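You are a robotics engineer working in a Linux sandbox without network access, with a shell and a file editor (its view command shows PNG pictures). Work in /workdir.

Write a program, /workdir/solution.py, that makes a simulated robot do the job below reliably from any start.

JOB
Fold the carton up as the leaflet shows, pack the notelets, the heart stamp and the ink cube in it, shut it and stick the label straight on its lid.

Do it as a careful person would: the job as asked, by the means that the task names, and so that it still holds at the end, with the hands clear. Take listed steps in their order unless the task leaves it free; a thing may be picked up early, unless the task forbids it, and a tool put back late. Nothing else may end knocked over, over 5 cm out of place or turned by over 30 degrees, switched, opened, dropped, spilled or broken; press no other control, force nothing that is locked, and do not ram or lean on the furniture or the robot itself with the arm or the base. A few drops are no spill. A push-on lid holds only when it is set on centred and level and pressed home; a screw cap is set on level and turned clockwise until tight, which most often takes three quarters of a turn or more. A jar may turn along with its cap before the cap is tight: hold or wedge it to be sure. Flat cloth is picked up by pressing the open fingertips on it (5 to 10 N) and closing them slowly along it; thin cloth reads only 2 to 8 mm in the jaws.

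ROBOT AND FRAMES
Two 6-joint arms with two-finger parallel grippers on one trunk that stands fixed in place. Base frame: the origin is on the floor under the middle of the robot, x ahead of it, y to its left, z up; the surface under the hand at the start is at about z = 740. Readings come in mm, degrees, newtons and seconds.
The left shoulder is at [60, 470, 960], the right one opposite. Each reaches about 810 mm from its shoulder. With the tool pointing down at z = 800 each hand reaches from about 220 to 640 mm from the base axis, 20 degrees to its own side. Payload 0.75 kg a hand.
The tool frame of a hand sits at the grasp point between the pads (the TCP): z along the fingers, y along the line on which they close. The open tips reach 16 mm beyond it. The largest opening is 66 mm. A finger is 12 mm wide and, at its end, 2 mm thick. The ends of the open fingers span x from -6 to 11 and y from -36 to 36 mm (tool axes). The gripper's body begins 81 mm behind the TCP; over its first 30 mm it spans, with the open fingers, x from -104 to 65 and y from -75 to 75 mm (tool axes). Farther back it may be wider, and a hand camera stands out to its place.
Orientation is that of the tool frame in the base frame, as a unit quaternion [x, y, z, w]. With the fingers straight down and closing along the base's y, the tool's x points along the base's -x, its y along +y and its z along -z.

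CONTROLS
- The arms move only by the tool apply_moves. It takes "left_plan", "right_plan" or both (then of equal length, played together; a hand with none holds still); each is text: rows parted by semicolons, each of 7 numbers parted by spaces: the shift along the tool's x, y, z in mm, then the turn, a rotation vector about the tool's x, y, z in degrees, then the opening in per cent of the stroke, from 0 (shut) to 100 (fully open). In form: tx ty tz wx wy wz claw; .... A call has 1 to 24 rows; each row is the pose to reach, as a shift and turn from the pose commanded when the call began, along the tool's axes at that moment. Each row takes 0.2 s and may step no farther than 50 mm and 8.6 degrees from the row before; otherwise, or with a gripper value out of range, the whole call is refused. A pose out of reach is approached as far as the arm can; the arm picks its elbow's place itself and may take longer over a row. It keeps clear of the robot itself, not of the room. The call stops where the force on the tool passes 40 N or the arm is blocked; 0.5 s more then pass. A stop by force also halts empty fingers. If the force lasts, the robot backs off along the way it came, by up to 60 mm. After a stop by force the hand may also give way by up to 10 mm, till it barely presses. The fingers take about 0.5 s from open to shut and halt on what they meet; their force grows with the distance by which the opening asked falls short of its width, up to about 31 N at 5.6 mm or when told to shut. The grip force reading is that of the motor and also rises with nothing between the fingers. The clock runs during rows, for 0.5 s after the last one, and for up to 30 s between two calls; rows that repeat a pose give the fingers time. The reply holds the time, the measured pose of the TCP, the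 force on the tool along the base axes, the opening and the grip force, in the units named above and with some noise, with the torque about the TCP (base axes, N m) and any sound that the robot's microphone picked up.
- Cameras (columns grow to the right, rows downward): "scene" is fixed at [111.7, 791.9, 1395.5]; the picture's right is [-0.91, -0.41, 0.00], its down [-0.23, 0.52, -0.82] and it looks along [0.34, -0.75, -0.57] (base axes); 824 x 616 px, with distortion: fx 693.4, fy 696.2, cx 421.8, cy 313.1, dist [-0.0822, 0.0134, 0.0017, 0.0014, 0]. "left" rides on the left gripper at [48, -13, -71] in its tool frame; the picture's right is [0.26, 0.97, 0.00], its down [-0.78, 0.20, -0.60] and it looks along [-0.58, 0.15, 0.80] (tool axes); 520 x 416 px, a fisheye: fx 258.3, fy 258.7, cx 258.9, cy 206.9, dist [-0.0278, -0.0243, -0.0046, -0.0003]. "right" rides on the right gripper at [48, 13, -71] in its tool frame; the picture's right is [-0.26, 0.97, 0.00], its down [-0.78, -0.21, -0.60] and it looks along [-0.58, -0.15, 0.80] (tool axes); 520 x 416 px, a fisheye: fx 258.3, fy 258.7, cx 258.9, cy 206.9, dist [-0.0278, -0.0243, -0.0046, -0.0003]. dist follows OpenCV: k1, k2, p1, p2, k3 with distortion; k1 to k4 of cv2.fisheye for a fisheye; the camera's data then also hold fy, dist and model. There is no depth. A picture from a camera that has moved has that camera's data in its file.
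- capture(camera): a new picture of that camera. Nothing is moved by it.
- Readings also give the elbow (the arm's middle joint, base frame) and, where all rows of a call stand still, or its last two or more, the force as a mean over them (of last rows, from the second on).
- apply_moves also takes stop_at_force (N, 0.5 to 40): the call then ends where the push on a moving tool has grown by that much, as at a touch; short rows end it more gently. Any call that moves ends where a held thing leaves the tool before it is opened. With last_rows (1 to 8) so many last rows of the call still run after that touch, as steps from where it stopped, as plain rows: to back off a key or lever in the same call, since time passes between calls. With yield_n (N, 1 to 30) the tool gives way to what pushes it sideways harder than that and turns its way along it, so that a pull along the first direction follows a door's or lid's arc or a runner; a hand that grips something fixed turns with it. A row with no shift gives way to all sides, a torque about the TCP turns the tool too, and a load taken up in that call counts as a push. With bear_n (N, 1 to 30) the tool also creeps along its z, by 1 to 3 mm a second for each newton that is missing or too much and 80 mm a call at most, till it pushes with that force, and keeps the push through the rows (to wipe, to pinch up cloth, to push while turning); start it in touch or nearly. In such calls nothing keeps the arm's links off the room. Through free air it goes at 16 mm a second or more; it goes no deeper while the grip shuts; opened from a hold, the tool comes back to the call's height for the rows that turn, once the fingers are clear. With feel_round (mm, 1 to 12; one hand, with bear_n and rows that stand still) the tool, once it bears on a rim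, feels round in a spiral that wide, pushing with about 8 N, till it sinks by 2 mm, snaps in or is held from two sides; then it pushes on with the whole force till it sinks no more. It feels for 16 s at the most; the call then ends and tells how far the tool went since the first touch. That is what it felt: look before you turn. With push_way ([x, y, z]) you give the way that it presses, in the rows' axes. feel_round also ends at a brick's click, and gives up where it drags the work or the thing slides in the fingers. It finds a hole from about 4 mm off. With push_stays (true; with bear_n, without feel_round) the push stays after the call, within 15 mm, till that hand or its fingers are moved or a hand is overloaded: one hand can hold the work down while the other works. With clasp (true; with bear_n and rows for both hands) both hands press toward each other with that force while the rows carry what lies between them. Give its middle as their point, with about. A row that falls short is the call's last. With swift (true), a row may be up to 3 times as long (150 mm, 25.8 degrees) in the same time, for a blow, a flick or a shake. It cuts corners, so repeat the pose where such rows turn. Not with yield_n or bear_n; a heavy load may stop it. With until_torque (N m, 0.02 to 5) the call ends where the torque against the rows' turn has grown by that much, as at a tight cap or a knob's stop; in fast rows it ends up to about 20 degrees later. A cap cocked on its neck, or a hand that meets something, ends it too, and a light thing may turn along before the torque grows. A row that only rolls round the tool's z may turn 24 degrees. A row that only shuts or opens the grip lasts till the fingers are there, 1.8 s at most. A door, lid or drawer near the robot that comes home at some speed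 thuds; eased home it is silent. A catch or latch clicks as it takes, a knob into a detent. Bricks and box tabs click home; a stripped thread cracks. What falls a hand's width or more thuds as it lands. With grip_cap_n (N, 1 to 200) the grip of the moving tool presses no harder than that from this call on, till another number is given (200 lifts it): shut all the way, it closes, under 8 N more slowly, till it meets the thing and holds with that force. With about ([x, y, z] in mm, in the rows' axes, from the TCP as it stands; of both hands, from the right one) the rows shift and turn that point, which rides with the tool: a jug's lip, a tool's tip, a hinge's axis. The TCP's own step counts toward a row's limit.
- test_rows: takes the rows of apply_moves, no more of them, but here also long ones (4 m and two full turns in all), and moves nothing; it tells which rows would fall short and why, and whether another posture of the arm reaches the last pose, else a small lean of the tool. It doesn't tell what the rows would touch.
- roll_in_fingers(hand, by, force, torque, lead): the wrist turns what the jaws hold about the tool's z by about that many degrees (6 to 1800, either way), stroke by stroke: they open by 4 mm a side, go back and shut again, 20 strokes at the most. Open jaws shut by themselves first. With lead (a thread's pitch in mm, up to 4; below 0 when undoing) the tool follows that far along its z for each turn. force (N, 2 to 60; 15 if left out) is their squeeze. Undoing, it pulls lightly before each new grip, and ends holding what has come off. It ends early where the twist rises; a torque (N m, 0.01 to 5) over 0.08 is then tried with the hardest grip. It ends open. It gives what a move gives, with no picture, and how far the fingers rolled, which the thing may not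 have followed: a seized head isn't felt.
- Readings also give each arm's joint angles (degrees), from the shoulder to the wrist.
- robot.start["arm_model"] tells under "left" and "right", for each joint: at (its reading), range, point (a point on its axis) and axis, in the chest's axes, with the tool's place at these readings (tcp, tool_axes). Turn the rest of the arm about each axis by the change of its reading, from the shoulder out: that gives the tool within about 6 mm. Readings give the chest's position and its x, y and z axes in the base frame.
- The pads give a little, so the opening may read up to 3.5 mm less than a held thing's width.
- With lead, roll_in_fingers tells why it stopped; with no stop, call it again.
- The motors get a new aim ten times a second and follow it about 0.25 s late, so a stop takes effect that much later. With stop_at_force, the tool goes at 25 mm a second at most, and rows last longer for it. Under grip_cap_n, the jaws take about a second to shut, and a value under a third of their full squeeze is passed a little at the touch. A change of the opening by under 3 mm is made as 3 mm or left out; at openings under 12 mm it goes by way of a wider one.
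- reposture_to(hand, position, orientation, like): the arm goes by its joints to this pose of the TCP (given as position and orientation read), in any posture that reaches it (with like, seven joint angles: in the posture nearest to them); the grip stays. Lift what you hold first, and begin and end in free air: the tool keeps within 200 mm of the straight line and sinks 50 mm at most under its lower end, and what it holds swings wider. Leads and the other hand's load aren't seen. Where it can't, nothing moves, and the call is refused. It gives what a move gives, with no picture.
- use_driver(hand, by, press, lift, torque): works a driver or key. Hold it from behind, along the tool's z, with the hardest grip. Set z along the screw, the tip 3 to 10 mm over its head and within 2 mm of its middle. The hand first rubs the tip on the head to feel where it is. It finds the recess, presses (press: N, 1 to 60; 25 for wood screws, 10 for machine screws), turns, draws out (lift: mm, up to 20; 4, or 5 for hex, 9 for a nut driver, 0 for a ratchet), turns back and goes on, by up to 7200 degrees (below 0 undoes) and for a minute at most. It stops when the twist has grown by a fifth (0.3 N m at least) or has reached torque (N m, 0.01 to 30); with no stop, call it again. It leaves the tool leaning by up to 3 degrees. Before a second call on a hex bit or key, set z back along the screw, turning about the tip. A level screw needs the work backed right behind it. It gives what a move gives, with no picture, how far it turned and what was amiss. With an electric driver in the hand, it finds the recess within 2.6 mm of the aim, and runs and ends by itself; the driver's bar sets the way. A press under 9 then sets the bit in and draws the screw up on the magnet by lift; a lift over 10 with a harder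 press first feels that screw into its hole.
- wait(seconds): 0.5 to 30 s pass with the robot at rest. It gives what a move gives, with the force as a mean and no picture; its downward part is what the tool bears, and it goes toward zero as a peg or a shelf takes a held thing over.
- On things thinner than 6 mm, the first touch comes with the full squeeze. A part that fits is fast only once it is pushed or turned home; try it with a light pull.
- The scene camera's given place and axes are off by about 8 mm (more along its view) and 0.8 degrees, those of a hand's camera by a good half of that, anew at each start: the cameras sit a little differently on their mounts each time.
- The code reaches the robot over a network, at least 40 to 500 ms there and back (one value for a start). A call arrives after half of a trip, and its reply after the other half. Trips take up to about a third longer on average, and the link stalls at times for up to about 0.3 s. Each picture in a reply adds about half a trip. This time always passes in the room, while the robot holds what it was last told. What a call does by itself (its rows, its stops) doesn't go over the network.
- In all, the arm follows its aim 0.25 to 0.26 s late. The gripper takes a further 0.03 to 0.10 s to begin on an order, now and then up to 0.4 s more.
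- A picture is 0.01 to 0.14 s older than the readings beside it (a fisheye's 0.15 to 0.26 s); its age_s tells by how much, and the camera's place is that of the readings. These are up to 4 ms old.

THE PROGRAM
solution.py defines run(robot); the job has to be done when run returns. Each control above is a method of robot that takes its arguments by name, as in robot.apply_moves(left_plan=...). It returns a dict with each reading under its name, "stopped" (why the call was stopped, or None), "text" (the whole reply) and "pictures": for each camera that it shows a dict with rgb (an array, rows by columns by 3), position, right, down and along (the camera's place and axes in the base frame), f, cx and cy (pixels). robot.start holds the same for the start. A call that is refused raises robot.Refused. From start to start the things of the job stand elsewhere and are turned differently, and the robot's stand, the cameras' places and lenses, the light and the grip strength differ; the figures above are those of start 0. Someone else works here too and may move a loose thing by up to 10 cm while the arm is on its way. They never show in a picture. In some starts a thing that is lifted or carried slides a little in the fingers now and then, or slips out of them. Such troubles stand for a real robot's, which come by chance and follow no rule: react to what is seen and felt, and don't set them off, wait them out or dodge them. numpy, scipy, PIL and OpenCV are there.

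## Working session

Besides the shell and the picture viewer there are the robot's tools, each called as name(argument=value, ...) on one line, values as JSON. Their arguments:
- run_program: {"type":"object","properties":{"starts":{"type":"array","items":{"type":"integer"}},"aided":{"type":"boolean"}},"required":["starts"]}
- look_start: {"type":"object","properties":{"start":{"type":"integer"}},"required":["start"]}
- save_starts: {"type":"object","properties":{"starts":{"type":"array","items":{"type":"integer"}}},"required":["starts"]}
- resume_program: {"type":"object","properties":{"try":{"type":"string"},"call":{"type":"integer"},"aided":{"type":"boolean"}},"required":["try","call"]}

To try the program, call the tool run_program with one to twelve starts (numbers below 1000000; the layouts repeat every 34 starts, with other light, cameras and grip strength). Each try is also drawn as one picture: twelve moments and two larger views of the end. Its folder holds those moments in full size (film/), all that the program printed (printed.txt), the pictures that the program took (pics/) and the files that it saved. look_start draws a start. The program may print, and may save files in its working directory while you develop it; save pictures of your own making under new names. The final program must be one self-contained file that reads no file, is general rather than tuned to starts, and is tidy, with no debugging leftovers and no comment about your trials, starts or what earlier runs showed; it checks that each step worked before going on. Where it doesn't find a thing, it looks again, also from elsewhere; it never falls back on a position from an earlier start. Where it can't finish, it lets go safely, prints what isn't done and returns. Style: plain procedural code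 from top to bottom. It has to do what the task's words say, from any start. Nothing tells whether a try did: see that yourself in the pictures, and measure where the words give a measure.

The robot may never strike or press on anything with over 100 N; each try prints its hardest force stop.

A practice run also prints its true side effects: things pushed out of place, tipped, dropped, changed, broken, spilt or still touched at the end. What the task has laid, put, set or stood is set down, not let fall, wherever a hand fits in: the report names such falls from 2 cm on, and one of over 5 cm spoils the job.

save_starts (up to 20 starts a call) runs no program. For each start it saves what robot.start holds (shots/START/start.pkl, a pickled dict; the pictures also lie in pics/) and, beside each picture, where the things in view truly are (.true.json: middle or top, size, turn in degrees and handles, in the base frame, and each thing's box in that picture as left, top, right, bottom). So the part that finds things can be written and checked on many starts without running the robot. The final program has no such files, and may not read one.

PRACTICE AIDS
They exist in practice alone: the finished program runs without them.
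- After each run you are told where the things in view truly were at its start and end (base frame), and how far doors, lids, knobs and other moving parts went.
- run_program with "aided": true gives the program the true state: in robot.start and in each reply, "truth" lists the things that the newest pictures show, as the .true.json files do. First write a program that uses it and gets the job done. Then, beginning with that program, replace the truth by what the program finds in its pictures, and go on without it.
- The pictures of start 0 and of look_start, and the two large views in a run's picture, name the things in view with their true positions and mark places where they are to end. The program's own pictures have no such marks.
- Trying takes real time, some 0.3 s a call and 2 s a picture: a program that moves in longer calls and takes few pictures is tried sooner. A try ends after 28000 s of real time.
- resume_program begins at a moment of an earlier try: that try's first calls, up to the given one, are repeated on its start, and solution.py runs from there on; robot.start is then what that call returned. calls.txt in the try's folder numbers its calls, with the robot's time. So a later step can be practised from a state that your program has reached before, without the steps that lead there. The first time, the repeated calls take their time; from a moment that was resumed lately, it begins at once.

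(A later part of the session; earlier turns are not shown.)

```bash
cd /workdir/dev; cat prim.py prim2.py prim3.py
```

```text
def tilt(du, dv, az):
    """Tool axes in the carton's frame: the hand leans du degrees toward +u and dv toward +v; its camera is on the side az."""
    z = unit([-np.tan(np.radians(du)), -np.tan(np.radians(dv)), -1])
    return axes(z, np.cross(z, [np.cos(np.radians(az)), np.sin(np.radians(az)), 0]))
def own(h): return 0 if h=='right' else 180
def pad(R,way,width=66):
    """the tip of the pad of the finger that lies on this side"""
    return TIP+[0,np.sign(R[:,1]@way)*width/2,0]
def wait(t): S['reply']=S['robot'].wait(seconds=t)
def back(pose,d,up=0): return (pose[0]-d*pose[1][:,2]+[0,0,up],)+tuple(pose[1:])
def park(h): return at(SIDE[h]*190,0,150,tilt(SIDE[h]*10,0,own(h)),100)
def hold(h,u,v,R,g=0,F=22,high=110):
    travel(h,at(u,v,high,R,g));go(h,at(u,v,12,R),step=30,rest=0);go(h,at(u,v,4,R),step=4,rest=0)
    press(h,[0,0,-F],shares=(.25,.5,.75,1))
def unhold(h,high=110):
    press(h,[0,0,2]);p,R=now(h);follow({h:[(p+[0,0,z],R,S['grip'][h]) for z in (5,12,30,60,90,high)]},rest=0)
def pinch(h,edge,n,D,gam,names,az,gap=5,F=18,turn=7,stay=3):
    n=np.r_[unit(n),0];ax=np.cross([0,0,1],n)      # turning about ax leans the hand inward
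    R=axes([0,0,-1],n);R=rot(ax,-1.6)@(R if R[:,0]@rot('z',az)[:,0]>0 else axes([0,0,-1],-n))
    OUT=pad(R,-n);e=np.r_[edge,0]-gap*n
    travel(h,at(e[0],e[1],90,R,100,OUT));go(h,at(e[0],e[1],7,R,100,OUT),step=30,rest=0)
    go(h,at(e[0],e[1],0,R,100,OUT),step=3.6,push={h:([0,0,-F/2],TIP)},rest=0)
    def st(tag):
        w=S['reply'][h+'_width'];retrue()
        print(tag,'out',local(h,pad(R,-n,w)),'in',local(h,pad(R,n,w)),'w %.1f gf %.1f'%(w,S['reply'][h+'_grip_force']),[round(ang(k),1) for k in names])
    press(h,[0,0,-F],pad(R,n,24),(.75,1))
    send({h:[S['command'][h]+(42/.66,)]*5},grip_cap_n=11);st('closed')
    w=S['reply'][h+'_width'] if not MOCK else 55
    IN=pad(R,n,w+1);S['joints'][h]=read_joints(h);p=local(h,IN)
    if not MOCK: R=frame(S['place'])[1].T@now(h)[1]
    else: p=np.r_[edge,1]+n*w
    N=int(np.ceil(gam/turn));path=[at(*p,rot(ax,gam*(i+1)/N)@R,42/.66,pad(R,n,w+1-3*((i+1)/N)**2)) for i in range(N)]
    follow({h:path},push={h:([0,0,-F],IN)},rest=0);st('roll')
    wait(stay)
    Re=rot(ax,gam)@R;w=S['reply'][h+'_width']
    go(h,at(*(p+[0,0,4]),Re,min(100,(w+3)/.66),IN),at(*(p+[0,0,8]),Re,100,IN),at(*(p+[0,0,50]),Re,100,IN),at(*(p+[0,0,90]),R,100,IN),turn=7,rest=0,grip_cap_n=200)
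    retrue();tell('pinched')
def clamped(name,angles,point,lam,flip,width=0):
    """Pose with the outer pad's tip on the panel's outer face at a point of the flat blank."""
    R,t=fold(angles)[name]
    Rt=R@axes(-rot('z',lam)@np.r_[PANELS[name][2],0],[0,0,flip])
    return at(*(R@np.r_[point,0]+t),Rt,width/.66,TIP-[0,flip*max(width,CARD)/2,0])
def drive(h,name,keys,marks,point,flip,width=0,turn=6,**kw):
    """marks: rows of the hinges' angles and, last, the hand's slant in the panel's plane"""
    marks=np.array(marks,float);path=[]
    for a,b in zip(marks,marks[1:]):
        n=int(np.linalg.norm(b-a)/turn)+1
        for t in np.arange(1,n+1)/n:
            m=a+t*(b-a);S['angles'].update(zip(keys,m));path.append(clamped(name,S['angles'],point,m[-1],flip,width))
        if MOCK: clear(h,path[-1],'%s %s'%(name,b),[name])
    follow({h:path},**kw)

def drag(h,goal,u=0,v=0,F=10,du=12,z=0):
    s=SIDE[h];R=tilt(s*du,0,own(h))
    travel(h,at(u,v,max(90,z+40),R,100));go(h,at(u,v,z+9,R),step=30,rest=0);go(h,at(u,v,z+1.5,R),step=4,rest=0)
    press(h,[0,0,-F],shares=(.5,1))
    a=np.array(S['place']);goal=np.array(goal,float);p0,R0=now(h);o0,M0=frame(a)
    n=int(max(np.linalg.norm((goal-a)[:2])/10,abs(goal-a)[2]/3))+2;path=[]
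    for t in np.arange(1,n+1)/n:
        o,M=frame(a+t*(goal-a));path.append((o+M@M0.T@(p0-o0),M@M0.T@R0,100))
    way=np.r_[unit((goal-a)[:2]+1e-9),0]
    follow({h:path},push={h:(.3*F*way+[0,0,-F],TIP)})
    unhold(h,90)
    if MOCK: S['place']=goal;globals()['retrue']=lambda:0
    retrue();tell('dragged')
def choose(name,angles,G,lam,az):
    return 1 if (frame(S['place'])[1].T@clamped(name,angles,G,lam,1)[1])[:,0]@rot('z',az)[:,0]>0 else -1
def wall(h,w):
    s=SIDE[h];name={1:'back',-1:'front'}[w];ear='%s %s ear'%(h,name);k={1:'B',-1:'F'}[w];ke=h[0].upper()+name[0]+'e'
    for i in range(3):
        pinch(h,(s*114.5,w*66),(-s,0),53,33 if w<0 else 30,[k,ke],-90)
        if MOCK or not ang(ke)<8: break
    snap(h)
    trueangles(**{ke:21})
    G=(s*(99 if w>0 else 93),w*71);L=s*w;lam=L*(20 if w>0 else 10)
    A=S['angles'];A[ear]=55;flip=choose(ear,A,G,lam,-90)
    B=clamped(ear,A,G,lam,flip,40);R=frame(S['place'])[1].T@B[1];P=TIP-[0,flip*20,0]
    travel(h,at(s*125,w*72,90,R,40/.66,P))
    hold(OTHER[h],-s*58,-w*22,tilt(-s*50,0,own(OTHER[h])))
    go(h,at(s*122,w*72,4.5,R,None,P),step=25,rest=0)
    go(h,at(s*106,w*72,4,R,None,P),B,step=6,rest=0)
    follow({h:[clamped(ear,A,G,lam,flip,x) for x in (32,24,16,8,0)]},grip_cap_n=14,rest=3);tell('shut')
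    M=[(0,55,lam),(50,45,L*42),(85,15,L*60),(104,0,L*60)] if w>0 else [(0,55,lam),(60,42,L*35),(90,10,L*62),(124,-5,L*62)]
    drive(h,ear,[name,ear],M[:3],G,flip,rest=0);drive(h,ear,[name,ear],M[2:],G,flip,rest=0,grip_cap_n=200);snap(h);snap()
    wait(6);tell('held')
    drive(h,ear,[name,ear],[M[-1],(62,0,L*56) if w>0 else (82,0,L*75)],G,flip)
    p,R=aim(h);go(h,(p,R,40),rest=2,grip_cap_n=200);go(h,back((p,R),90),rest=0)
    unhold(OTHER[h]);trueangles(**{k:62,ke:8});tell('free')
def ear(h,w):
    s=SIDE[h];name={1:'back',-1:'front'}[w];ear='%s %s ear'%(h,name);ke=h[0].upper()+name[0]+'e'
    A=S['angles'];rest=A[name];G=(s*(101 if w>0 else 97),w*69);lam=s*w*(58 if w>0 else 85);a=63 if w>0 else 80;e=A.get(ear,0)
    A[name]=a;flip=choose(ear,A,G,lam,own(h) if w>0 else 180-own(h))
    p,R,_=clamped(ear,A,G,lam,flip);p=p+vec(0,w*6,0)
    travel(h,back((p,R,55),70));go(h,(p,R),step=15,rest=0)
    go(h,clamped(ear,A,G,lam,flip),step=3,rest=4,grip_cap_n=14);tell('shut')
    drive(h,ear,[name,ear],[(a,e,lam),(a,120,lam)],G,flip,rest=0,turn=8);snap(h)
    wait(5);tell('held')
    drive(h,ear,[name,ear],[(a,120,lam),(a,82,lam)],G,flip,turn=8)
    p,R=aim(h);go(h,(p,R,30),rest=2,grip_cap_n=200);go(h,back((p,R),80),rest=0)
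    A[name]=rest;trueangles(**{ke:70});tell('free')
def side_up(h):
    s=SIDE[h];c=h[0].upper();keys=[h+' outer',h+' top',h+' inner'];A=S['angles']
    for i in range(3):
        pinch(h,(s*181,6),(-s,0),53,28,[c+'top',c+'in'],-90)
        if MOCK or not ang(c+'in')+ang(c+'top')<8: break
    trueangles();G=(s*160,0);A.update(zip(keys,(0,27,27)));flip=choose(keys[2],A,G,0,-90)
    B=clamped(keys[2],A,G,0,flip,40);R=frame(S['place'])[1].T@B[1];P=TIP-[0,flip*20,0]
    travel(h,at(s*185,0,90,R,40/.66,P))
    hold(OTHER[h],-s*15,0,tilt(-s*36,0,own(h)))
    go(h,at(s*185,0,4,R,None,P),step=25,rest=0)
    go(h,at(s*170,0,3.5,R,None,P),B,step=6,rest=0)
    follow({h:[clamped(keys[2],A,G,0,flip,x) for x in (32,24,16,8,0)]},grip_cap_n=14,rest=3);tell('shut')
    drive(h,keys[2],keys,[(0,27,27,0),(60,15,15,0),(93,1,1,0)],G,flip,rest=0);snap(h);snap()
    wait(5);tell('held')
    drive(h,keys[2],keys,[(93,1,1,0),(62,5,5,0)],G,flip)
    p,R=aim(h);go(h,(p,R,30),rest=2,grip_cap_n=200);go(h,back((p,R),45),rest=0)
    trueangles(**{c+'out':53,c+'top':8,c+'in':8});tell('free')
def peg(h,outer,inner,beta,w,ell=28,off=0):
    """leading tip on the inner wall's outer face"""
    s=SIDE[h];A=S['angles'];A.update({h+' outer':outer,h+' top':inner/2,h+' inner':inner/2})
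    R,t=fold(A)[h+' inner'];Rt=tilt(s*beta,-8,-90)
    return at(*(R@[s*(130.6+ell),0,-off]+t),Rt,w/.66,pad(Rt,[-s,0,0],w+np.interp(outer+inner,[150,190],[4,0])))
def roll(h):
    s=SIDE[h];c=h[0].upper();A=S['angles'];o=A[h+' outer'];i=A[h+' top']+A[h+' inner']
    a=peg(h,o,i,32,38,off=12)
    go(h,back(a,45),a,step=15,rest=0)
    M=np.array([(o,i,32,38,28),(88,40,25,38,27),(90,90,22,35,26),(90,120,18,31,28),(90,150,10,20,32),(90,172,2,10,33)],float)
    for a,b in zip(M,M[1:]):
        path=[peg(h,*(a+t*(b-a))) for t in np.arange(1,7)/6]
        if MOCK: clear(h,path[-1],'peg',[])
        follow({h:path},rest=0);tell('peg %s'%b);snap(h)
    R=tilt(0,-8,-90)
    go(h,at(s*73.3,0,17,R,0),rest=4);tell('shut');snap(h);snap()
def ear_top(h,name,a,d=35):
    A=dict(S['angles']);A[name]=a;R,t=fold(A)['%s %s ear'%(h,name)]
    return R@[SIDE[h]*(73.4+d),(1 if name=='back' else -1)*(93.5-(d-18.6)*.647),.75]+t
def brace(h,F=6):
    s=SIDE[h];A=S['angles'];R=tilt(s*18,0,own(h));f,b=A['front'],A['back'];path=[]
    for a in np.linspace(min(f,b),93,10):
        pf,pb=ear_top(h,'front',max(a,f)),ear_top(h,'back',max(a,b));w=min(66,pb[1]-pf[1]-2)
        c=(pf+pb)/2
        if a<f: c=pb-[0,w/2+1,0]
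        if a<b: c=pf+[0,w/2+1,0]
        path.append(at(*(c+[0,0,1.5]),R,w/.66))
    travel(h,back(path[0],0,60));go(h,back(path[0],0,8),step=20,rest=1);settle(h);tell('over');snap(h)
    follow({h:[back(path[0],0,4),path[0]]},push={h:([0,0,-F/2],TIP)});tell('on')
    for i in (1,4,7):
        follow({h:path[i:i+3]},push={h:([0,0,-F],TIP)},rest=0);tell('pull')
    A['front']=A['back']=92
    snap(h)
    if MOCK: clear(h,path[-1],'brace')

def hold_ear(h,w,F=6):
    s=SIDE[h];name={1:'back',-1:'front'}[w];ear='%s %s ear'%(h,name)
    A=S['angles'];G=(s*(101 if w>0 else 97),w*69);lam=s*w*(60 if w>0 else 80);a=A[name];e=A[ear]
    flip=choose(ear,A,G,lam,-90)
    p,R,_=clamped(ear,A,G,lam,flip)
    travel(h,back((p,R,40),70));go(h,(p,R),step=15,rest=0)
    go(h,(p,R,0),rest=3,grip_cap_n=200);tell('shut')
    drive(h,ear,[name,ear],[(a,e,lam),(86,e,lam)],G,flip,rest=0)
    press(h,[0,0,-F]);tell('upright')
def roll(h):
    s=SIDE[h];c=h[0].upper();A=S['angles']
    a=peg(h,35,14,32,38,off=14)
    go(h,back(a,30,30),a,step=15,rest=0);snap(h);tell('under')
    M=np.array([(35,14,32,38,28),(60,16,30,38,28),(88,40,25,38,28),(90,90,22,39,30),(90,120,18,36,33),(90,145,12,26,36),(90,165,6,14,36)],float)
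    for a,b in zip(M,M[1:]):
        path=[peg(h,*(a+t*(b-a))) for t in np.arange(1,7)/6]
        if MOCK: clear(h,path[-1],'peg',[])
        follow({h:path},rest=0);tell('peg %s'%b[:2])
        if b[1] in(16,90): snap(h)
    R=tilt(0,-8,-90)
    go(h,at(s*73,0,17,R,0),rest=4);tell('shut');snap(h)

def push_front(h,F=8):
    s=SIDE[h];R=tilt(s*35,-10,own(OTHER[h]))
    travel(h,at(s*60,-85,110,R,0));go(h,at(s*25,-84,38,R),step=20,rest=0)
    clear(h,aim(h),'before push')
    go(h,at(s*25,-64,38,R),step=6,rest=0);tell('push')
    go(h,at(s*25,-52,38,R),step=4,rest=0,push={h:(vec(0,F/2,0),TIP)});tell('push')
    clear(h,aim(h),'pushed')
    go(h,at(s*25,-52,38,R),step=4,rest=2,push={h:(vec(0,F,0),TIP)});tell('push')

def let_go(h,d=70,w=30):
    p,R=now(h);S['joints'][h]=read_joints(h);go(h,(p,R,w),rest=2,grip_cap_n=200);go(h,back((p,R),d),rest=0)
def upright(h,w,goals):
    s=SIDE[h];name={1:'back',-1:'front'}[w];ear='%s %s ear'%(h,name)
    A=S['angles'];G=(s*(101 if w>0 else 99),w*69);lam=s*w*(60 if w>0 else 85);a=A[name];e=A[ear]
    flip=choose(ear,A,G,lam,-90 if w>0 else 90)
    p,R,_=clamped(ear,A,G,lam,flip)
    travel(h,back((p,R,40),70));go(h,(p,R),step=15,rest=0);clear(h,aim(h),'at ear')
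    go(h,(p,R,0),rest=3,grip_cap_n=200);snap(h);tell('shut')
    for g in goals:
        drive(h,ear,[name,ear],[(a,e,lam),(g,e,lam)],G,flip,rest=1,turn=4);a=g;tell('to %d'%g);print(angs('F','B'),S['reply'][h+'_moment'])

def on_wall(name,a,u,hh,R,off=2.5,g=0):
    w=1 if name=='back' else -1
    Rw,t=fold({name:a})[name]
    return at(*(Rw@[u,w*(46+hh),-off]+t),R,g),frame(S['place'])[1]@Rw[:,2]
def overbend(h,w,goals,u=-55,hh=38):
    s=SIDE[h];name={1:'back',-1:'front'}[w];k=name[0].upper();A=S['angles'];a=A[name]
    def Rof(a): return tilt(s*np.interp(a,[60,150],[45,25]),np.interp(a,[60,150],[30,5]),own(OTHER[h])) if w>0 else tilt(s*15,-np.interp(a,[70,150],[15,12]),own(h))
    p=on_wall(name,a-18,u,hh,Rof(a))[0]
    travel(h,back(p,90,20));go(h,back(p,60),p,step=15,rest=0);clear(h,p,'behind');snap(h);tell('behind')
    last=a-18
    for g,F in goals:
        path=[on_wall(name,x,u,hh,Rof(x))[0] for x in np.linspace(last,g,int((g-last)/6)+2)[1:]];last=g
        A[name]=g
        follow({h:path},push={h:(F*on_wall(name,g,u,hh,Rof(g))[1],TIP)},rest=1);clear(h,path[-1],'at %d'%g);snap(h);tell('to %d %d N'%(g,F));print(angs(k,'lid'))
    wait(4);tell('held');snap()
    follow({h:[on_wall(name,x,u,hh,Rof(x))[0] for x in np.linspace(last,66,12)[1:]]},rest=0);A[name]=88
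    go(h,back(aim(h),70,20),rest=0);snap(h);tell('free');print(angs(k,'lid'))

def hold_flap(h): hold(h,SIDE[h]*143,0,tilt(SIDE[h]*20,0,own(h)),100)
def hold_base(h): hold(h,SIDE[h]*17,-8,tilt(SIDE[h]*17,0,90+SIDE[h]*68),high=80,F=20);snap(OTHER[h]);trueangles();tell('holding')
def set_back(h,goal=155):
    s=SIDE[h];A=S['angles'];G=(s*48,142);lam=-s*48;keys=['back','lid'];A.setdefault('lid',0)
    flip=choose('lid',A,G,lam,own(h));b,l=A['back'],A['lid']
    p,R,_=clamped('lid',A,G,lam,flip)
    travel(h,back((p,R,70),80));clear(h,aim(h),'over');go(h,(p,R),step=20,rest=0)
    go(h,(p,R,0),rest=3,grip_cap_n=200);tell('shut')
    drive(h,'lid',keys,[(b,l,lam),(90,0,lam)],G,flip,rest=0)
    press(h,[0,0,-6]);top=local(h);tell('upright')
    drive(h,'lid',keys,[(90,0,lam),(125,-35,lam)],G,flip,rest=0,push={h:([0,0,-7],TIP)},turn=8);snap(h);tell('125')
    F=12
    drive(h,'lid',keys,[(125,-35,lam),(goal,90-goal,lam)],G,flip,rest=1,push={h:([0,0,-F],TIP)},turn=8)
    for i in range(3):
        a=180-np.degrees(np.arcsin(np.clip(1-(top[2]-local(h)[2])/50,0,1)));snap(h);tell('F %.1f angle %.1f'%(F,a));print(angs('B','lid'))
        F+=np.clip(.9*(goal-a),-5,6)*(not MOCK)
        follow({h:[aim(h)+(0,)]*4},push={h:([0,0,-F],TIP)})
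    drive(h,'lid',keys,[(goal,90-goal,lam),(102,-34,lam)],G,flip,rest=1,turn=9)
    go(h,clamped('lid',dict(back=92,lid=-35),G,lam,flip)[:2]+(70,),rest=1,step=5);go(h,back(aim(h),75),rest=0);A.update(back=89,lid=-35)
def set_front(h,goal=153):
    s=SIDE[h];a=S['angles']['front'];R=tilt(s*15,-14,own(h));u=s*30
    P=lambda a:on_wall('front',a,u,38,R,1.5)
    travel(h,back(P(a-22)[0],0,70));go(h,P(a-22)[0],step=20,rest=0)
    follow({h:[P(x)[0] for x in np.linspace(a-15,125,9)]},push={h:(1.5*P(100)[1],TIP)},rest=0);tell('125')
    F=9;way=unit(P(goal)[1]+[0,0,-1])
    follow({h:[P(x)[0] for x in np.linspace(132,goal,4)]},push={h:(F*way,TIP)})
    for i in range(2):
        t=local(h);a=np.degrees(np.arctan2(t[2]-.75,-46-t[1]))+1;snap(h);tell('F %.1f angle %.1f'%(F,a));print(angs('F'))
        F+=np.clip(.9*(goal-a),-5,6)*(not MOCK)
        follow({h:[aim(h)+(0,)]*4},push={h:(F*way,TIP)})
    follow({h:[P(x)[0] for x in np.linspace(goal,68,9)[1:]]},rest=0);go(h,back(aim(h),0,30),rest=0)
def ear(h,w,goal=150):
    s=SIDE[h];name={1:'back',-1:'front'}[w];ear='%s %s ear'%(h,name)
    A=S['angles'];G=(s*(101 if w>0 else 99),w*69);lam=s*w*(56 if w>0 else 83);l2=s*w*(73 if w>0 else 83);a=A[name];e=A.get(ear,0)
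    flip=choose(ear,A,G,lam,own(h) if w>0 else 180-own(h))
    p,R,_=clamped(ear,A,G,lam,flip)
    travel(h,back((p,R,45),55));clear(h,aim(h),'over');go(h,(p,R),step=18,rest=0);clear(h,aim(h),'at')
    go(h,(p,R,0),rest=3,grip_cap_n=14);tell('shut')
    drive(h,ear,[name,ear],[(a,e,lam),(90,45,l2),(90,100,l2),(90,goal,l2)],G,flip,rest=0,turn=8);snap(h)
    wait(4);tell('held')
    drive(h,ear,[name,ear],[(90,goal,l2),(90,92,l2)],G,flip,turn=8)
    p,R=aim(h);go(h,(p,R,25),rest=2,grip_cap_n=200);go(h,back((p,R),45),rest=0);A[ear]=85;snap(h);tell('free')

def side_point(h,outer,inner,ell):
    R,t=fold({h+' outer':outer,h+' top':inner/2,h+' inner':inner/2})[h+' inner']
    return R@[SIDE[h]*(130.6+ell),0,0]+t
def curl(h):
    s=SIDE[h];c=h[0].upper();A=S['angles'];keys=[h+' outer',h+' top',h+' inner'];G=(s*156,0)
    def pose(u,z,lean,w=40):
        R=tilt(s*lean,0,-90);return at(s*u,0,z,R,w/.66,pad(R,[s,0,0],w))
    travel(h,pose(192,60,8));go(h,pose(192,12,8),step=25,rest=0)
    A.update(zip(keys,(8,11,48)));flip=choose(keys[2],A,G,0,-90)
    go(h,pose(189,2,9),pose(177,2,9),pose(166,20,12),pose(151,36,16),pose(143,39,19),clamped(keys[2],A,G,0,flip,40),step=6,rest=0);clear(h,aim(h),'curled');snap(h);tell('curled')
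    follow({h:[clamped(keys[2],A,G,0,flip,x) for x in (32,24,16,8,0)]},grip_cap_n=14,rest=3);snap(h);tell('shut')
    drive(h,keys[2],keys,[(8,11,48,0),(45,8,22,0),(93,3,4,0)],G,flip,rest=0);snap(h)
    wait(3);tell('held')
    drive(h,keys[2],keys,[(93,3,4,0),(41,3,6,0)],G,flip,turn=8)
    p,R=aim(h);go(h,(p,R,30),rest=2,grip_cap_n=200);go(h,back((p,R),45),rest=0);A.update(zip(keys,(45,2,10)));snap(h);tell('free')
def lift_side(h):
    c=h[0].upper()
    for i in range(3):
        pinch(h,(SIDE[h]*181,6),(-SIDE[h],0),53,28,[c+'top',c+'in'],-90)
        if MOCK or not ang(c+'in')+ang(c+'top')<8: break
    trueangles(**{c+'top':15,c+'in':15})
def roll(h):
    s=SIDE[h];c=h[0].upper();A=S['angles'];o,i=A[h+' outer'],A[h+' top']+A[h+' inner']
    M=[(88,40,25,38,26),(90,90,22,39,29),(90,113,18,36,33),(90,145,12,27,32),(90,160,6,19,30)]
    M=np.array([(o,i,32,38,26)]+M if i<35 else [(o,i,26,44,28),(90,max(i,90),20,38,31)]+[m for m in M if m[1]>i+10],float)
    a=peg(h,*M[0],off=16)
    travel(h,back(a,15,40));go(h,a,step=15,rest=0);clear(h,a,'under');tell('under')
    follow({h:[peg(h,*(a+t*(b-a))) for a,b in zip(M,M[1:]) for t in np.arange(1,5)/4]},rest=0);snap(h);tell('pegged')
    latch(h)
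def latch(h):
    s=SIDE[h];c=h[0].upper();A=S['angles'];R=tilt(0,-8,-90)
    def st(tag): snap(h);tell(tag);print('     ',angs(c+'out',c+'top',c+'in'),'gf',S['reply'][h+'_grip_force'],S['reply'][h+'_width'],S['reply'][h+'_ft_force'])
    go(h,at(s*69.5,0,21,R,15/.66),step=4,rest=1);st('ready')
    z=21
    for w in (11.8,8.6,5.2):
        for tries in range(4):
            z+=2
            follow({h:[at(s*(76.6-max(w,6)/2),0,z-d,R,w/.66) for d in (2,1,0)]},push={h:([0,0,5],TIP)});st('up')
            if S['reply'][h+'_width']<max(w+1.5,6.2): break
    p,R=now(h);S['joints'][h]=read_joints(h)
    follow({h:[(p,R,2.9/.66)]},rest=3);st('shut')
    for d in (3,6,9,12,15):
        follow({h:[(p-[0,0,d-k],R,2.9/.66) for k in (1.5,0)]},push={h:([0,0,-14],TIP)});heard=S['reply'].get('heard');st('push %d'%d)
        if heard: break
    press(h,[0,0,0]);send({h:[S['command'][h]+(60,)]*3});go(h,back(now(h),55),rest=0);A.update({h+' top':90,h+' inner':90,h+' outer':90});st('open')
    unhold(OTHER[h],70)

def grip_side(h):
    s=SIDE[h];R=tilt(0,-25,-90);P=at(s*73,-10,32,R,60)
    travel(h,back(P,45));go(h,P,step=18,rest=1);settle(h,1.2,2);clear(h,aim(h),'side',[h+' inner',h+' top',h+' outer'])
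    go(h,P[:2]+(0,),rest=3,grip_cap_n=20);press(h,[0,0,-5]);snap(h);trueangles();tell('gripped')
def ungrip(h,d=50,w=30):
    p,R=aim(h);go(h,(p,R,w),rest=2,grip_cap_n=200);go(h,back((p,R),d),rest=0)
def wing(h,goal=148):
    s=SIDE[h];name=h+' wing';A=S['angles'];l,e=A['lid'],A.get(name,0);G=(s*97,152);lam=s*np.interp(l,[-40,0],[45,70]);l2=s*73;keys=['lid',name]
    flip=choose(name,A,G,lam,own(h))
    p,R,_=clamped(name,A,G,lam,flip)
    travel(h,back((p,R,55),45));clear(h,aim(h),'over');go(h,(p,R),step=18,rest=0);clear(h,aim(h),'at',[name])
    go(h,(p,R,0),rest=3,grip_cap_n=14);snap(h);tell('shut')
    drive(h,name,keys,[(l,e,lam),(0,30,l2),(0,90,l2),(0,goal,l2)],G,flip,rest=0,turn=8);snap(h)
    wait(3);tell('held')
    drive(h,name,keys,[(0,goal,l2),(0,90,l2)],G,flip,turn=8)
    ungrip(h,45,25);A[name]=85;snap(h);tell('free')
def tuck(h,goal=115):
    s=SIDE[h];A=S['angles'];l,e=A['lid'],A.get('tuck',0);G=(s*28,208);lam=-s*22;keys=['lid','tuck']
    flip=choose('tuck',A,G,lam,own(h))
    p,R,_=clamped('tuck',A,G,lam,flip)
    travel(h,back((p,R,60),45));clear(h,aim(h),'over');go(h,(p,R),step=18,rest=0);clear(h,aim(h),'at',['tuck'])
    go(h,(p,R,0),rest=3,grip_cap_n=14);snap(h);tell('shut')
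    drive(h,'tuck',keys,[(l,e,lam),(-35,55,lam),(-75,goal,lam)],G,flip,rest=0,turn=8);snap(h)
    wait(3);tell('held')
    drive(h,'tuck',keys,[(-75,goal,lam),(-48,66,lam)],G,flip,turn=8)
    ungrip(h,45,30);snap(h);tell('free')

SIZE={'notelets':(36,56,18),'heart stamp':(30,30,22),'ink cube':(34,34,19)}
PADS=TIP-[0,0,7]
def true_item(name):
    t=[x for x in S['robot'].truth if x['name']==name] or [pickle.load(open('/workdir/dev/truth.pkl','rb'))[11][name]]
    return np.array(t[0]['centre'][:2]+[t[0]['foot_top_z'][0]]),t[0]['yaw']
def pack(name,slot,h='right'):
    foot,yaw=true_item(name);size=SIZE[name];S['things'].pop(name,None);tree=surroundings(['base']);best=(-99,)
    for turn in range(0,360,90 if size[0]==size[1] else 180):
        for lean in range(0,36,5):
            for az in (90,-90):
                R=tilt(0,-lean,az);put=at(*slot,CARD+12,R,(size[0]+8)/.66,PADS);Rp=rot('z',yaw+turn)@R
                take=(foot+[0,0,12]-Rp@PADS,Rp,100)
                qs=[posture(h,*p[:2]) for p in (take,back(take,0,50),put,back(put,60))]
                if any(q is None for q in qs): continue
                score=min(spare(h,qs[0],100,tree),spare(h,qs[2],put[2],tree),9)+min(min(margin(h,q) for q in qs),15)/5-abs(qs[0]-qs[2]).max()/100
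                if score>best[0]: best=(score,take,put,turn,lean,az)
    _,take,put=best[:3];print(name,best[0],best[3:],'room',spare(h,posture(h,*put[:2]),put[2],tree))
    travel(h,back(take,0,45));snap(h);go(h,take,step=15,rest=1);settle(h,1.5,2)
    go(h,take[:2]+(0,),rest=4,grip_cap_n=16);tell('taken');S['load'][h]=30
    go(h,back(take,0,45)[:2],rest=0);travel(h,back(put,62)[:2]);settle(h,1,3);snap(h);tell('above');clear(h,put,'put')
    go(h,put[:2],step=12,rest=1);snap(h);tell('down')
    go(h,put,rest=2,grip_cap_n=200);S['load'][h]=0;go(h,back(put,65),step=15,rest=0);snap(h);tell('packed')
    o,M=frame(S['place']);f,y=true_item(name);print('   in box',M.T@(f-o),y-S['place'][2])
    S['things'][name]=box_points(o+M@[*slot,size[2]/2+CARD],size,S['place'][2],6)
def spare(h,q,grip,tree):
    b=body(h,q,grip);return (tree.query(b[:,:3])[0]-b[:,3]).min()
def way(a): return np.array([np.sin(np.radians(a)),-np.cos(np.radians(a))])
def fork(h,lid,a,lean,w,u=15,side=12):
    s=SIDE[h];ridge=np.array([46,50.75])-89.5*way(lid);tip=ridge+a*way(max(lid,lean))+.8*way(max(lid,lean)+90)
    R=rot('x',lean)@tilt(s*side,0,own(h))
    return at(s*u,tip[0],tip[1]+1,R,w/.66,pad(R,[0,1,0],w))
def vee(h,lid,tuck,a,b,**kw):
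    d=a*way(lid)+.8*way(lid+90)-b*way(lid+tuck-180)-.8*way(lid+tuck-270)
    return fork(h,lid,a,np.degrees(np.arctan2(d[1],d[0])),np.linalg.norm(d),**kw)
def sweep(make,marks,n=6):
    M=np.array(marks,float);return [make(*(a+t*(b-a))) for a,b in zip(M,M[1:]) for t in np.arange(1,n+1)/n]
def shut(h):
    o=OTHER[h];A=S['angles'];grip_side(o);l=A['lid']
    def st(tag,**a): A.update(a);clear(h,aim(h),tag,['lid']);snap(h);tell(tag)
    P=fork(h,l,16,2,66);P=(P[0]+vec(0,9,0),)+P[1:]
    travel(h,back(P,0,65));go(h,P,step=18,rest=0);st('behind')
    F=lambda *a:fork(h,*a);V=lambda *a:vee(h,*a)
    follow({h:sweep(F,[(l,16,2,66),(-12,16,0,66),(16,12,-12,66),(16,12,-31,66)],4)},rest=0);st('16',lid=16)
    follow({h:[F(16,12,-31,36)]*2+sweep(V,[(16,60,12,29),(17,95,20,27),(18,126,28,27)],4)},rest=1);st('vee',lid=18,tuck=126)
    ungrip(o,50,60);travel(o,park(o));snap(o);st('alone')
    follow({h:sweep(V,[(18,126,28,27),(42,126,28,27)],5)},rest=0);snap(o);st('42',lid=42)
    follow({h:sweep(V,[(42,126,28,27),(60,124,29,26)],4)},rest=0);snap(o);st('60',lid=60,tuck=124)
    follow({h:sweep(V,[(60,124,29,26),(67,118,31,25),(73,108,34,21)],3)},rest=0);snap(o);st('73',lid=73,tuck=108)
    follow({h:sweep(F,[(73,34,20,34),(76,35,18,50)],3)+sweep(F,[(76,35,18,50),(91,35,15,50)],5)},rest=2,push={h:([0,0,-6],TIP)});snap(o);st('90',lid=90,tuck=90)
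    wait(3);unhold(h,60);wait(2);snap(o);st('free')
```

```bash
cd /workdir/dev; for f in e11 e20 e21 e24 e26 e27 e30; do echo "## $f"; cat $f.py; echo; done; cat b; cat mock.py; cat view.py; ls ../runs | tail -20; cat ../runs/059_start11/printed.txt | tail -30; cat ../runs/061_start11/printed.txt | tail -30
```

```text
## e11
def run(robot):
    if MOCK: quickcal(robot)
    else: restore(robot,'005_start11','cal'); S['bias']=np.array([-0.2,-1.7,-0.7]); retrue()
    S['angles']={}
    travel(right=park('right'))
    drag('left',(352,66,-90),-35,5)
    wall('left',-1);travel(right=park('right'));wall('left',1);mark('walls')
    hold('right',110,0,tilt(40,0,0))
    ear('left',-1);ear('left',1)
    unhold('right');travel(right=park('right'),left=park('left'));snap('left');snap('right');mark('e2')
    drag('left',(352,0,-90),-115,0)
    hold('left',-115,0,tilt(-40,0,180))
    ear('right',-1);ear('right',1)
    unhold('left');travel(right=park('right'),left=park('left'));snap('left');snap('right');snap();mark('ears')
    side_up('right');mark('up')

## e20
def run(robot):
    resume(robot,'023_start11','walls');trueangles(F=72,B=55,Lfe=7,Lbe=11)
    travel('right',park('right'));hold_flap('right');set_back('left',157);set_front('left');trueangles(F=89,Lfe=-18,Lbe=-18,Rfe=-18,Rbe=-18)
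    travel('left',park('left'));seen('w1',('left','scene'),False)
    ear('left',-1);ear('left',1);unhold('right');seen('e2')
    drag('left',(352,10,-90),-130,0);hold_flap('left');ear('right',-1);ear('right',1)
    travel('right',park('right'));seen('e4',('right','scene'),False);mark('ears')
    lift_side('right');curl('right');unhold('left');seen('r_up')
    hold_base('right');lift_side('left');curl('left');travel('left',park('left'));seen('l_up',('left','scene'),False);mark('up')
    roll('left');seen('l_in')
    hold_base('left');roll('right');seen('r_in');mark('rolled')

## e21
def run(robot):
    resume(robot,'035_start11','ears');A=S['angles']
    unhold('left');hold_base('left');lift_side('right');curl('right');unhold('left',70);seen('r_up');must(A['right outer']>35)
    hold_base('right');lift_side('left');curl('left');travel('left',park('left'));seen('l_up',('left','scene'),False);mark('up');must(A['left outer']>35)
    roll('left');seen('l_in');must(A['left top']>80)
    hold_base('left');roll('right');seen('r_in');mark('rolled')

## e24
def run(robot):
    resume(robot,'049_start11','rolled');A=S['angles']
    grip_side('left');wing('right');travel('right',park('right'));ungrip('left',50,60);seen('r_wing');mark('rwing')
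    grip_side('right');wing('left');travel('left',park('left'));seen('l_wing',('left','scene'),False);tuck('left');travel('left',park('left'));ungrip('right',50,60);seen('tuck');mark('tuck')

## e26
def run(robot):
    resume(robot,'053_start11','tuck');A=S['angles']
    pack('notelets',(-26,4));pack('ink cube',(26,20));pack('heart stamp',(26,-17));seen('packed');mark('packed')
    shut('left');seen('shut');mark('shut')

## e27
def run(robot):
    resume(robot,'054_start11','packed');A=S['angles']
    shut('left');seen('shut');mark('shut')

## e30
def run(robot):
    resume(robot,'056_start11','shut');A=S['angles']
    L=np.array([378,384,815.5])+S['bias']*[1,1,0];yaw=-123
    drag('left',(350,75,-90),0,0,8,5,49);snap('left');retrue();tell('at')
    travel('right',at(200,20,110,tilt(25,0,0),100))
    ell=take_label('left',L,yaw);mark('label')
    lay_label('left',ell);mark('laid')

cd /workdir/dev; cat lib.py geo.py safe.py dbg.py prim.py prim2.py prim3.py prim4.py $1 > ../solution.py; python3 mock.py ${2:-11} 2>&1 | tail -${3:-1} | cut -c1-200
"""kinematic stand-in for the robot: catches code errors and reach problems"""
import sys,pickle,json,glob,os,importlib.util,numpy as np
from scipy.spatial.transform import Rotation as Rot
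class Refused(Exception): pass
class Mock:
    Refused=Refused
    def __init__(s,n,mod):
        s.start=pickle.load(open(f'/workdir/shots/{n}/start.pkl','rb'));s.mod=mod
        T={}
        for f in glob.glob(f'/workdir/shots/{n}/pics/*.true.json'):
            j=json.load(open(f));j=j['things'] if isinstance(j,dict) and 'things' in j else j
            for t in j: T[t['name']]=t
        s.truth=list(T.values());s.start['truth']=s.truth
        s.state={k:v for k,v in s.start.items() if k not in('pictures','arm_model')};s.t=0;s.calls=0;s.margin={}
    def reply(s):
        s.calls+=1
        return dict(s.state,stopped=None,text='',truth=s.truth,time=s.t)
    def apply_moves(s,**kw):
        n=0
        for h in('left','right'):
            if h+'_plan' not in kw: continue
            rows=np.array([[float(v) for v in r.split()] for r in kw[h+'_plan'].split(';')]);n=len(rows)
            assert 1<=n<=24
            p0=np.array(s.state[h+'_position']);R0=Rot.from_quat(s.state[h+'_orientation']);pp,RR=p0,R0
            q=np.array(s.state[h+'_joint angles'])[s.mod.JOINTS]
            for r in rows:
                p=p0+R0.apply(r[:3]);R=R0*Rot.from_rotvec(r[3:6],degrees=True)
                if np.linalg.norm(p-pp)>50.01 or np.degrees((RR.inv()*R).magnitude())>8.6: raise Refused('step')
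                assert 0<=r[6]<=100
                pp,RR=p,R;q,miss=s.mod.inverse(h,p,R.as_matrix(),q)
            s.state[h+'_position']=list(p);s.state[h+'_orientation']=list(R.as_quat());s.state[h+'_width']=r[6]*.66
            s.state[h+'_joint angles']=list(np.insert(q,2,0))
        s.t+=n*.2+.8
        return s.reply()
    def reposture_to(s,**kw): return s.reply()
    def wait(s,seconds): s.t+=seconds;return s.reply()
    def capture(s,camera):
        pic=dict(s.start['pictures'][camera])
        if camera!='scene':
            c,Rc=s.mod.S['given mount'][camera];p=np.array(s.state[camera+'_position']);R=Rot.from_quat(s.state[camera+'_orientation']).as_matrix()
            pic['position']=list(p+R@c);pic['right'],pic['down'],pic['along']=[list(v) for v in (R@Rc).T]
        s.t+=.4;s.calls+=1
        return dict(pictures={camera:pic},truth=s.truth)
if __name__=='__main__':
    os.makedirs('/tmp/mock',exist_ok=True);os.chdir('/tmp/mock')
    for n in sys.argv[1:]:
        spec=importlib.util.spec_from_file_location('sol','/workdir/solution.py');mod=importlib.util.module_from_spec(spec);spec.loader.exec_module(mod)
        mod.MOCK=True;mod.strain=lambda *a:0;mod.STICK=mod.STICK*0;mod.SAG=mod.SAG*0
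        m=Mock(n,mod);mod.run(m);print('start',n,'time %.0f calls %d'%(m.t,m.calls))
# offline: clearance report and pictures of planned poses
def arm_balls(h,p,R,g):
    q,miss=inverse(h,p,R,np.array([50,30,80,0,60,0.]) if 'last' not in S or h not in S['last'] else S['last'][h])
    if miss>1 or margin(h,q)<0:
        for roll in (0,120,-120):
            q,miss=inverse(h,p,R,np.array([50,30,80,0,60,roll*1.]))
            if miss<1 and margin(h,q)>0: break
    S.setdefault('last',{})[h]=q
    B=hand_balls(h,g*.66);B=np.c_[B[:,:3]@R.T+p,B[:,3]]
    m=S['model'][h];Rr,t=np.eye(3),np.zeros(3);pts=[]
    for point,axis,turn in zip(m['point'],m['axis'],np.radians(q-m['at'])):
        pts.append(Rr@point+t);r=cv2.Rodrigues(axis*turn)[0];t=t+Rr@(point-r@point);Rr=Rr@r
    A=[np.r_[pts[4]+(pts[2]-pts[4])*k,36] for k in np.linspace(0,1,8)]
    return np.vstack([B,A]),q,miss
def check(tag,poses,angles,draw=None,skip=()):
    o,M=frame(S['place']);F=fold(angles);out=tag;balls={}
    for h,(p,R,g) in poses.items():
        B,q,miss=arm_balls(h,p,R,g);balls[h]=B
        plat=(np.hypot(np.maximum(B[:,0]-180,0),np.maximum(B[:,2]-833,0))-B[:,3]).min()
        out+=' | %s lim %.0f%s plat %.0f table %.0f'%(h[0].upper(),margin(h,q),' MISS' if miss>1 else '',plat,(B[B[:,3]>9,2]-B[B[:,3]>9,3]).min()-740)
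        low=B[B[:,2]-B[:,3]<822];out+=' out %.0f q%s'%((SIDE[h]*((low[:,:3]-o)@M)[:,0]+low[:,3]).max() if len(low) else 0,' '.join('%.0f'%x for x in q[2:]))
        for n in PANELS:
            X=(SKIN[n]@F[n][0].T+F[n][1])@M.T+o
            d=(np.linalg.norm(X[:,None]-B[None,:,:3],axis=2)-B[:,3]).min()
            if d<6 and n not in skip: out+=' %s:%.0f'%(n,d)
    if len(balls)==2:
        a,b=balls.values();out+=' | hands %.0f'%(np.linalg.norm(a[:,None,:3]-b[None,:,:3],axis=2)-a[:,None,3]-b[None,:,3]).min()
    print(out)
    if draw is not None:
        ims=[]
        for V in (np.array([[1,0,0],[0,0,1],[0,-1,0.]]),np.array([[1,0,0],[0,1,0],[0,0,1.]]),np.array([[0,1,0],[0,0,1],[1,0,0.]])):
            im=np.full((330,500,3),255,'uint8');items=[];c=np.array([250,300 if V[1,2] else 200])
            px=lambda X:(c+(X@V.T)[...,:2]*[1,-1]).astype('int32')
            for n in PANELS:
                X=np.c_[np.array(PANELS[n][3],float),np.full(len(PANELS[n][3]),.75)]@F[n][0].T+F[n][1];items.append(((X@V[2]).mean(),X,None))
            for h,B in balls.items():
                for b in B: X=M.T@(b[:3]-o);items.append((X@V[2],X,(b[3],h)))
            for d,X,r in sorted(items,key=lambda i:i[0]):
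                if r is None: cv2.fillPoly(im,[px(X)],(200,180,250));cv2.polylines(im,[px(X)],True,(80,0,160))
                else: cv2.circle(im,tuple(px(X).tolist()),int(r[0]),(160,90,40) if r[1]=='left' else (40,120,40),1)
            ims.append(im)
        cv2.putText(ims[0],tag,(5,15),0,.5,(0,0,0));draw.append(np.hstack(ims))
def offline(n,place):
    import types
    begin(types.SimpleNamespace(start=pickle.load(open(f'/workdir/shots/{n}/start.pkl','rb'))));S['place']=np.array(place,float)
def show(ims): cv2.imwrite('/tmp/m.png',np.vstack(ims))
045_start11
046_start11
047_start11
048_start11
049_start11
050_start11
051_start11
052_start0
052_start1
052_start11
052_start4
053_start11
054_start11
055_start11
056_start11
057_start11
058_start11
059_start11
060_start11
061_start11
[554] dragged | F=89 Lin=84 Lwing=89 Lout=90 Ltop=95 lid=92 Rin=92 Rwing=89 Rout=90 Rtop=87 |  |
[555] at | B=91 tuck=88 |  |
(np.float64(-8.624711532381559), 62, (-24, 180), array([24.7, 23.9, 53.2]), array([ 4. , 95.6, 16.7]))
562 before (array([378., 384., 815.]), -123.0, 0, [815.0, 816.0]) 29.9
564 lifted (array([380., 383., 823.]), -123.0, 0, [815.0, 831.0]) 29.9
566 shut (array([375., 386., 822.]), -122.0, 24, [811.0, 832.0]) 0.3
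568 off (array([382., 384., 887.]), -122.0, 63, [856.0, 918.0]) 0.3
MARK label call 568
ell 59.4501772941035
575 over (array([358.,  -3., 823.]), -91.0, 63, [792.0, 855.0]) 0.3
578 45 (array([353.,  -4., 815.]), -90.0, 39, [792.0, 838.0]) 0.3
581 25 (array([344.,  -5., 806.]), -91.0, 17, [792.0, 820.0]) 0.3
584 7 (array([343.,  -1., 801.]), -82.0, 16, [784.0, 817.0]) 0.3
587 open (array([343.,  -1., 799.]), -82.0, 16, [784.0, 814.0]) 15.6
590 away (array([338.,   3., 791.]), -83.0, 16, [783.0, 799.0]) 15.6
593 up (array([338.,   3., 791.]), -83.0, 16, [783.0, 799.0]) 15.6
MARK laid call 593
ell 57
576 over (array([371.,  63., 825.]), -89.0, 63, [794.0, 856.0]) 0.3
579 45 (array([365.,  64., 814.]), -89.0, 39, [792.0, 837.0]) 0.3
582 25 (array([359.,  62., 808.]), -89.0, 26, [792.0, 825.0]) 0.3
585 7 (array([358.,  62., 800.]), -89.0, 5, [789.0, 811.0]) 0.3
(20, 15, -90, array([ 9.9, 69.8,  3.8]))
   TRAVEL right spare -0 first 58 last 4
590 pressed (array([358.,  64., 800.]), -88.0, 5, [789.0, 810.0]) 0.3
593 open (array([353.,  64., 801.]), -88.0, 19, [791.0, 811.0]) 15.3
596 away 8 (array([351.,  65., 801.]), -88.0, 19, [791.0, 811.0]) 15.0
599 away 16 (array([348.,  67., 800.]), -89.0, 18, [791.0, 810.0]) 15.0
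602 away 32 (array([341.,  70., 799.]), -90.0, 15, [791.0, 807.0]) 15.6
   NOTE 603 stopped in row 6 (left hand) the force on the tool passed its limit at 40 N (the readings are from after the stop) (hand on the other arm); the commanded pose is now the measured one
606 up (array([340.,  70., 797.]), -90.0, 9, [791.0, 803.0]) 16.0
MARK laid call 610
614 before (array([386.,  64., 819.]), -45.0, 85, [793.0, 844.0])
[614] before | B=91 F=89 Lin=84 Lwing=88 Lout=90 Ltop=95 lid=84 Rin=92 Rwing=89 Rout=89 Rtop=87 tuck=95 | [359.8  59.5 -44.8] | L[24.2 28.7 82.5] e[2.2 0.7 2.5] w13
631 pressed (array([385.,  74., 801.]), -38.0, 3, [789.0, 813.0])
[631] pressed | Lfe=89 lid=91 tuck=88 | [366.   75.5 -37.7] | L[ 21.9 -29.1  53.7] e[-0.1 -1.1 -1. ] w13
648 pressed (array([384.,  75., 801.]), -38.0, 3, [789.0, 813.0])
[648] pressed |  | [365.5  76.5 -38. ] | L[ 22.8 -29.1  52.7] e[ 0.8 -1.1 -2.1] w38
651 done (array([384.,  75., 801.]), -38.0, 3, [789.0, 813.0])
[651] done |  | [365.5  76.5 -38. ] |
MARK smooth call 651
```

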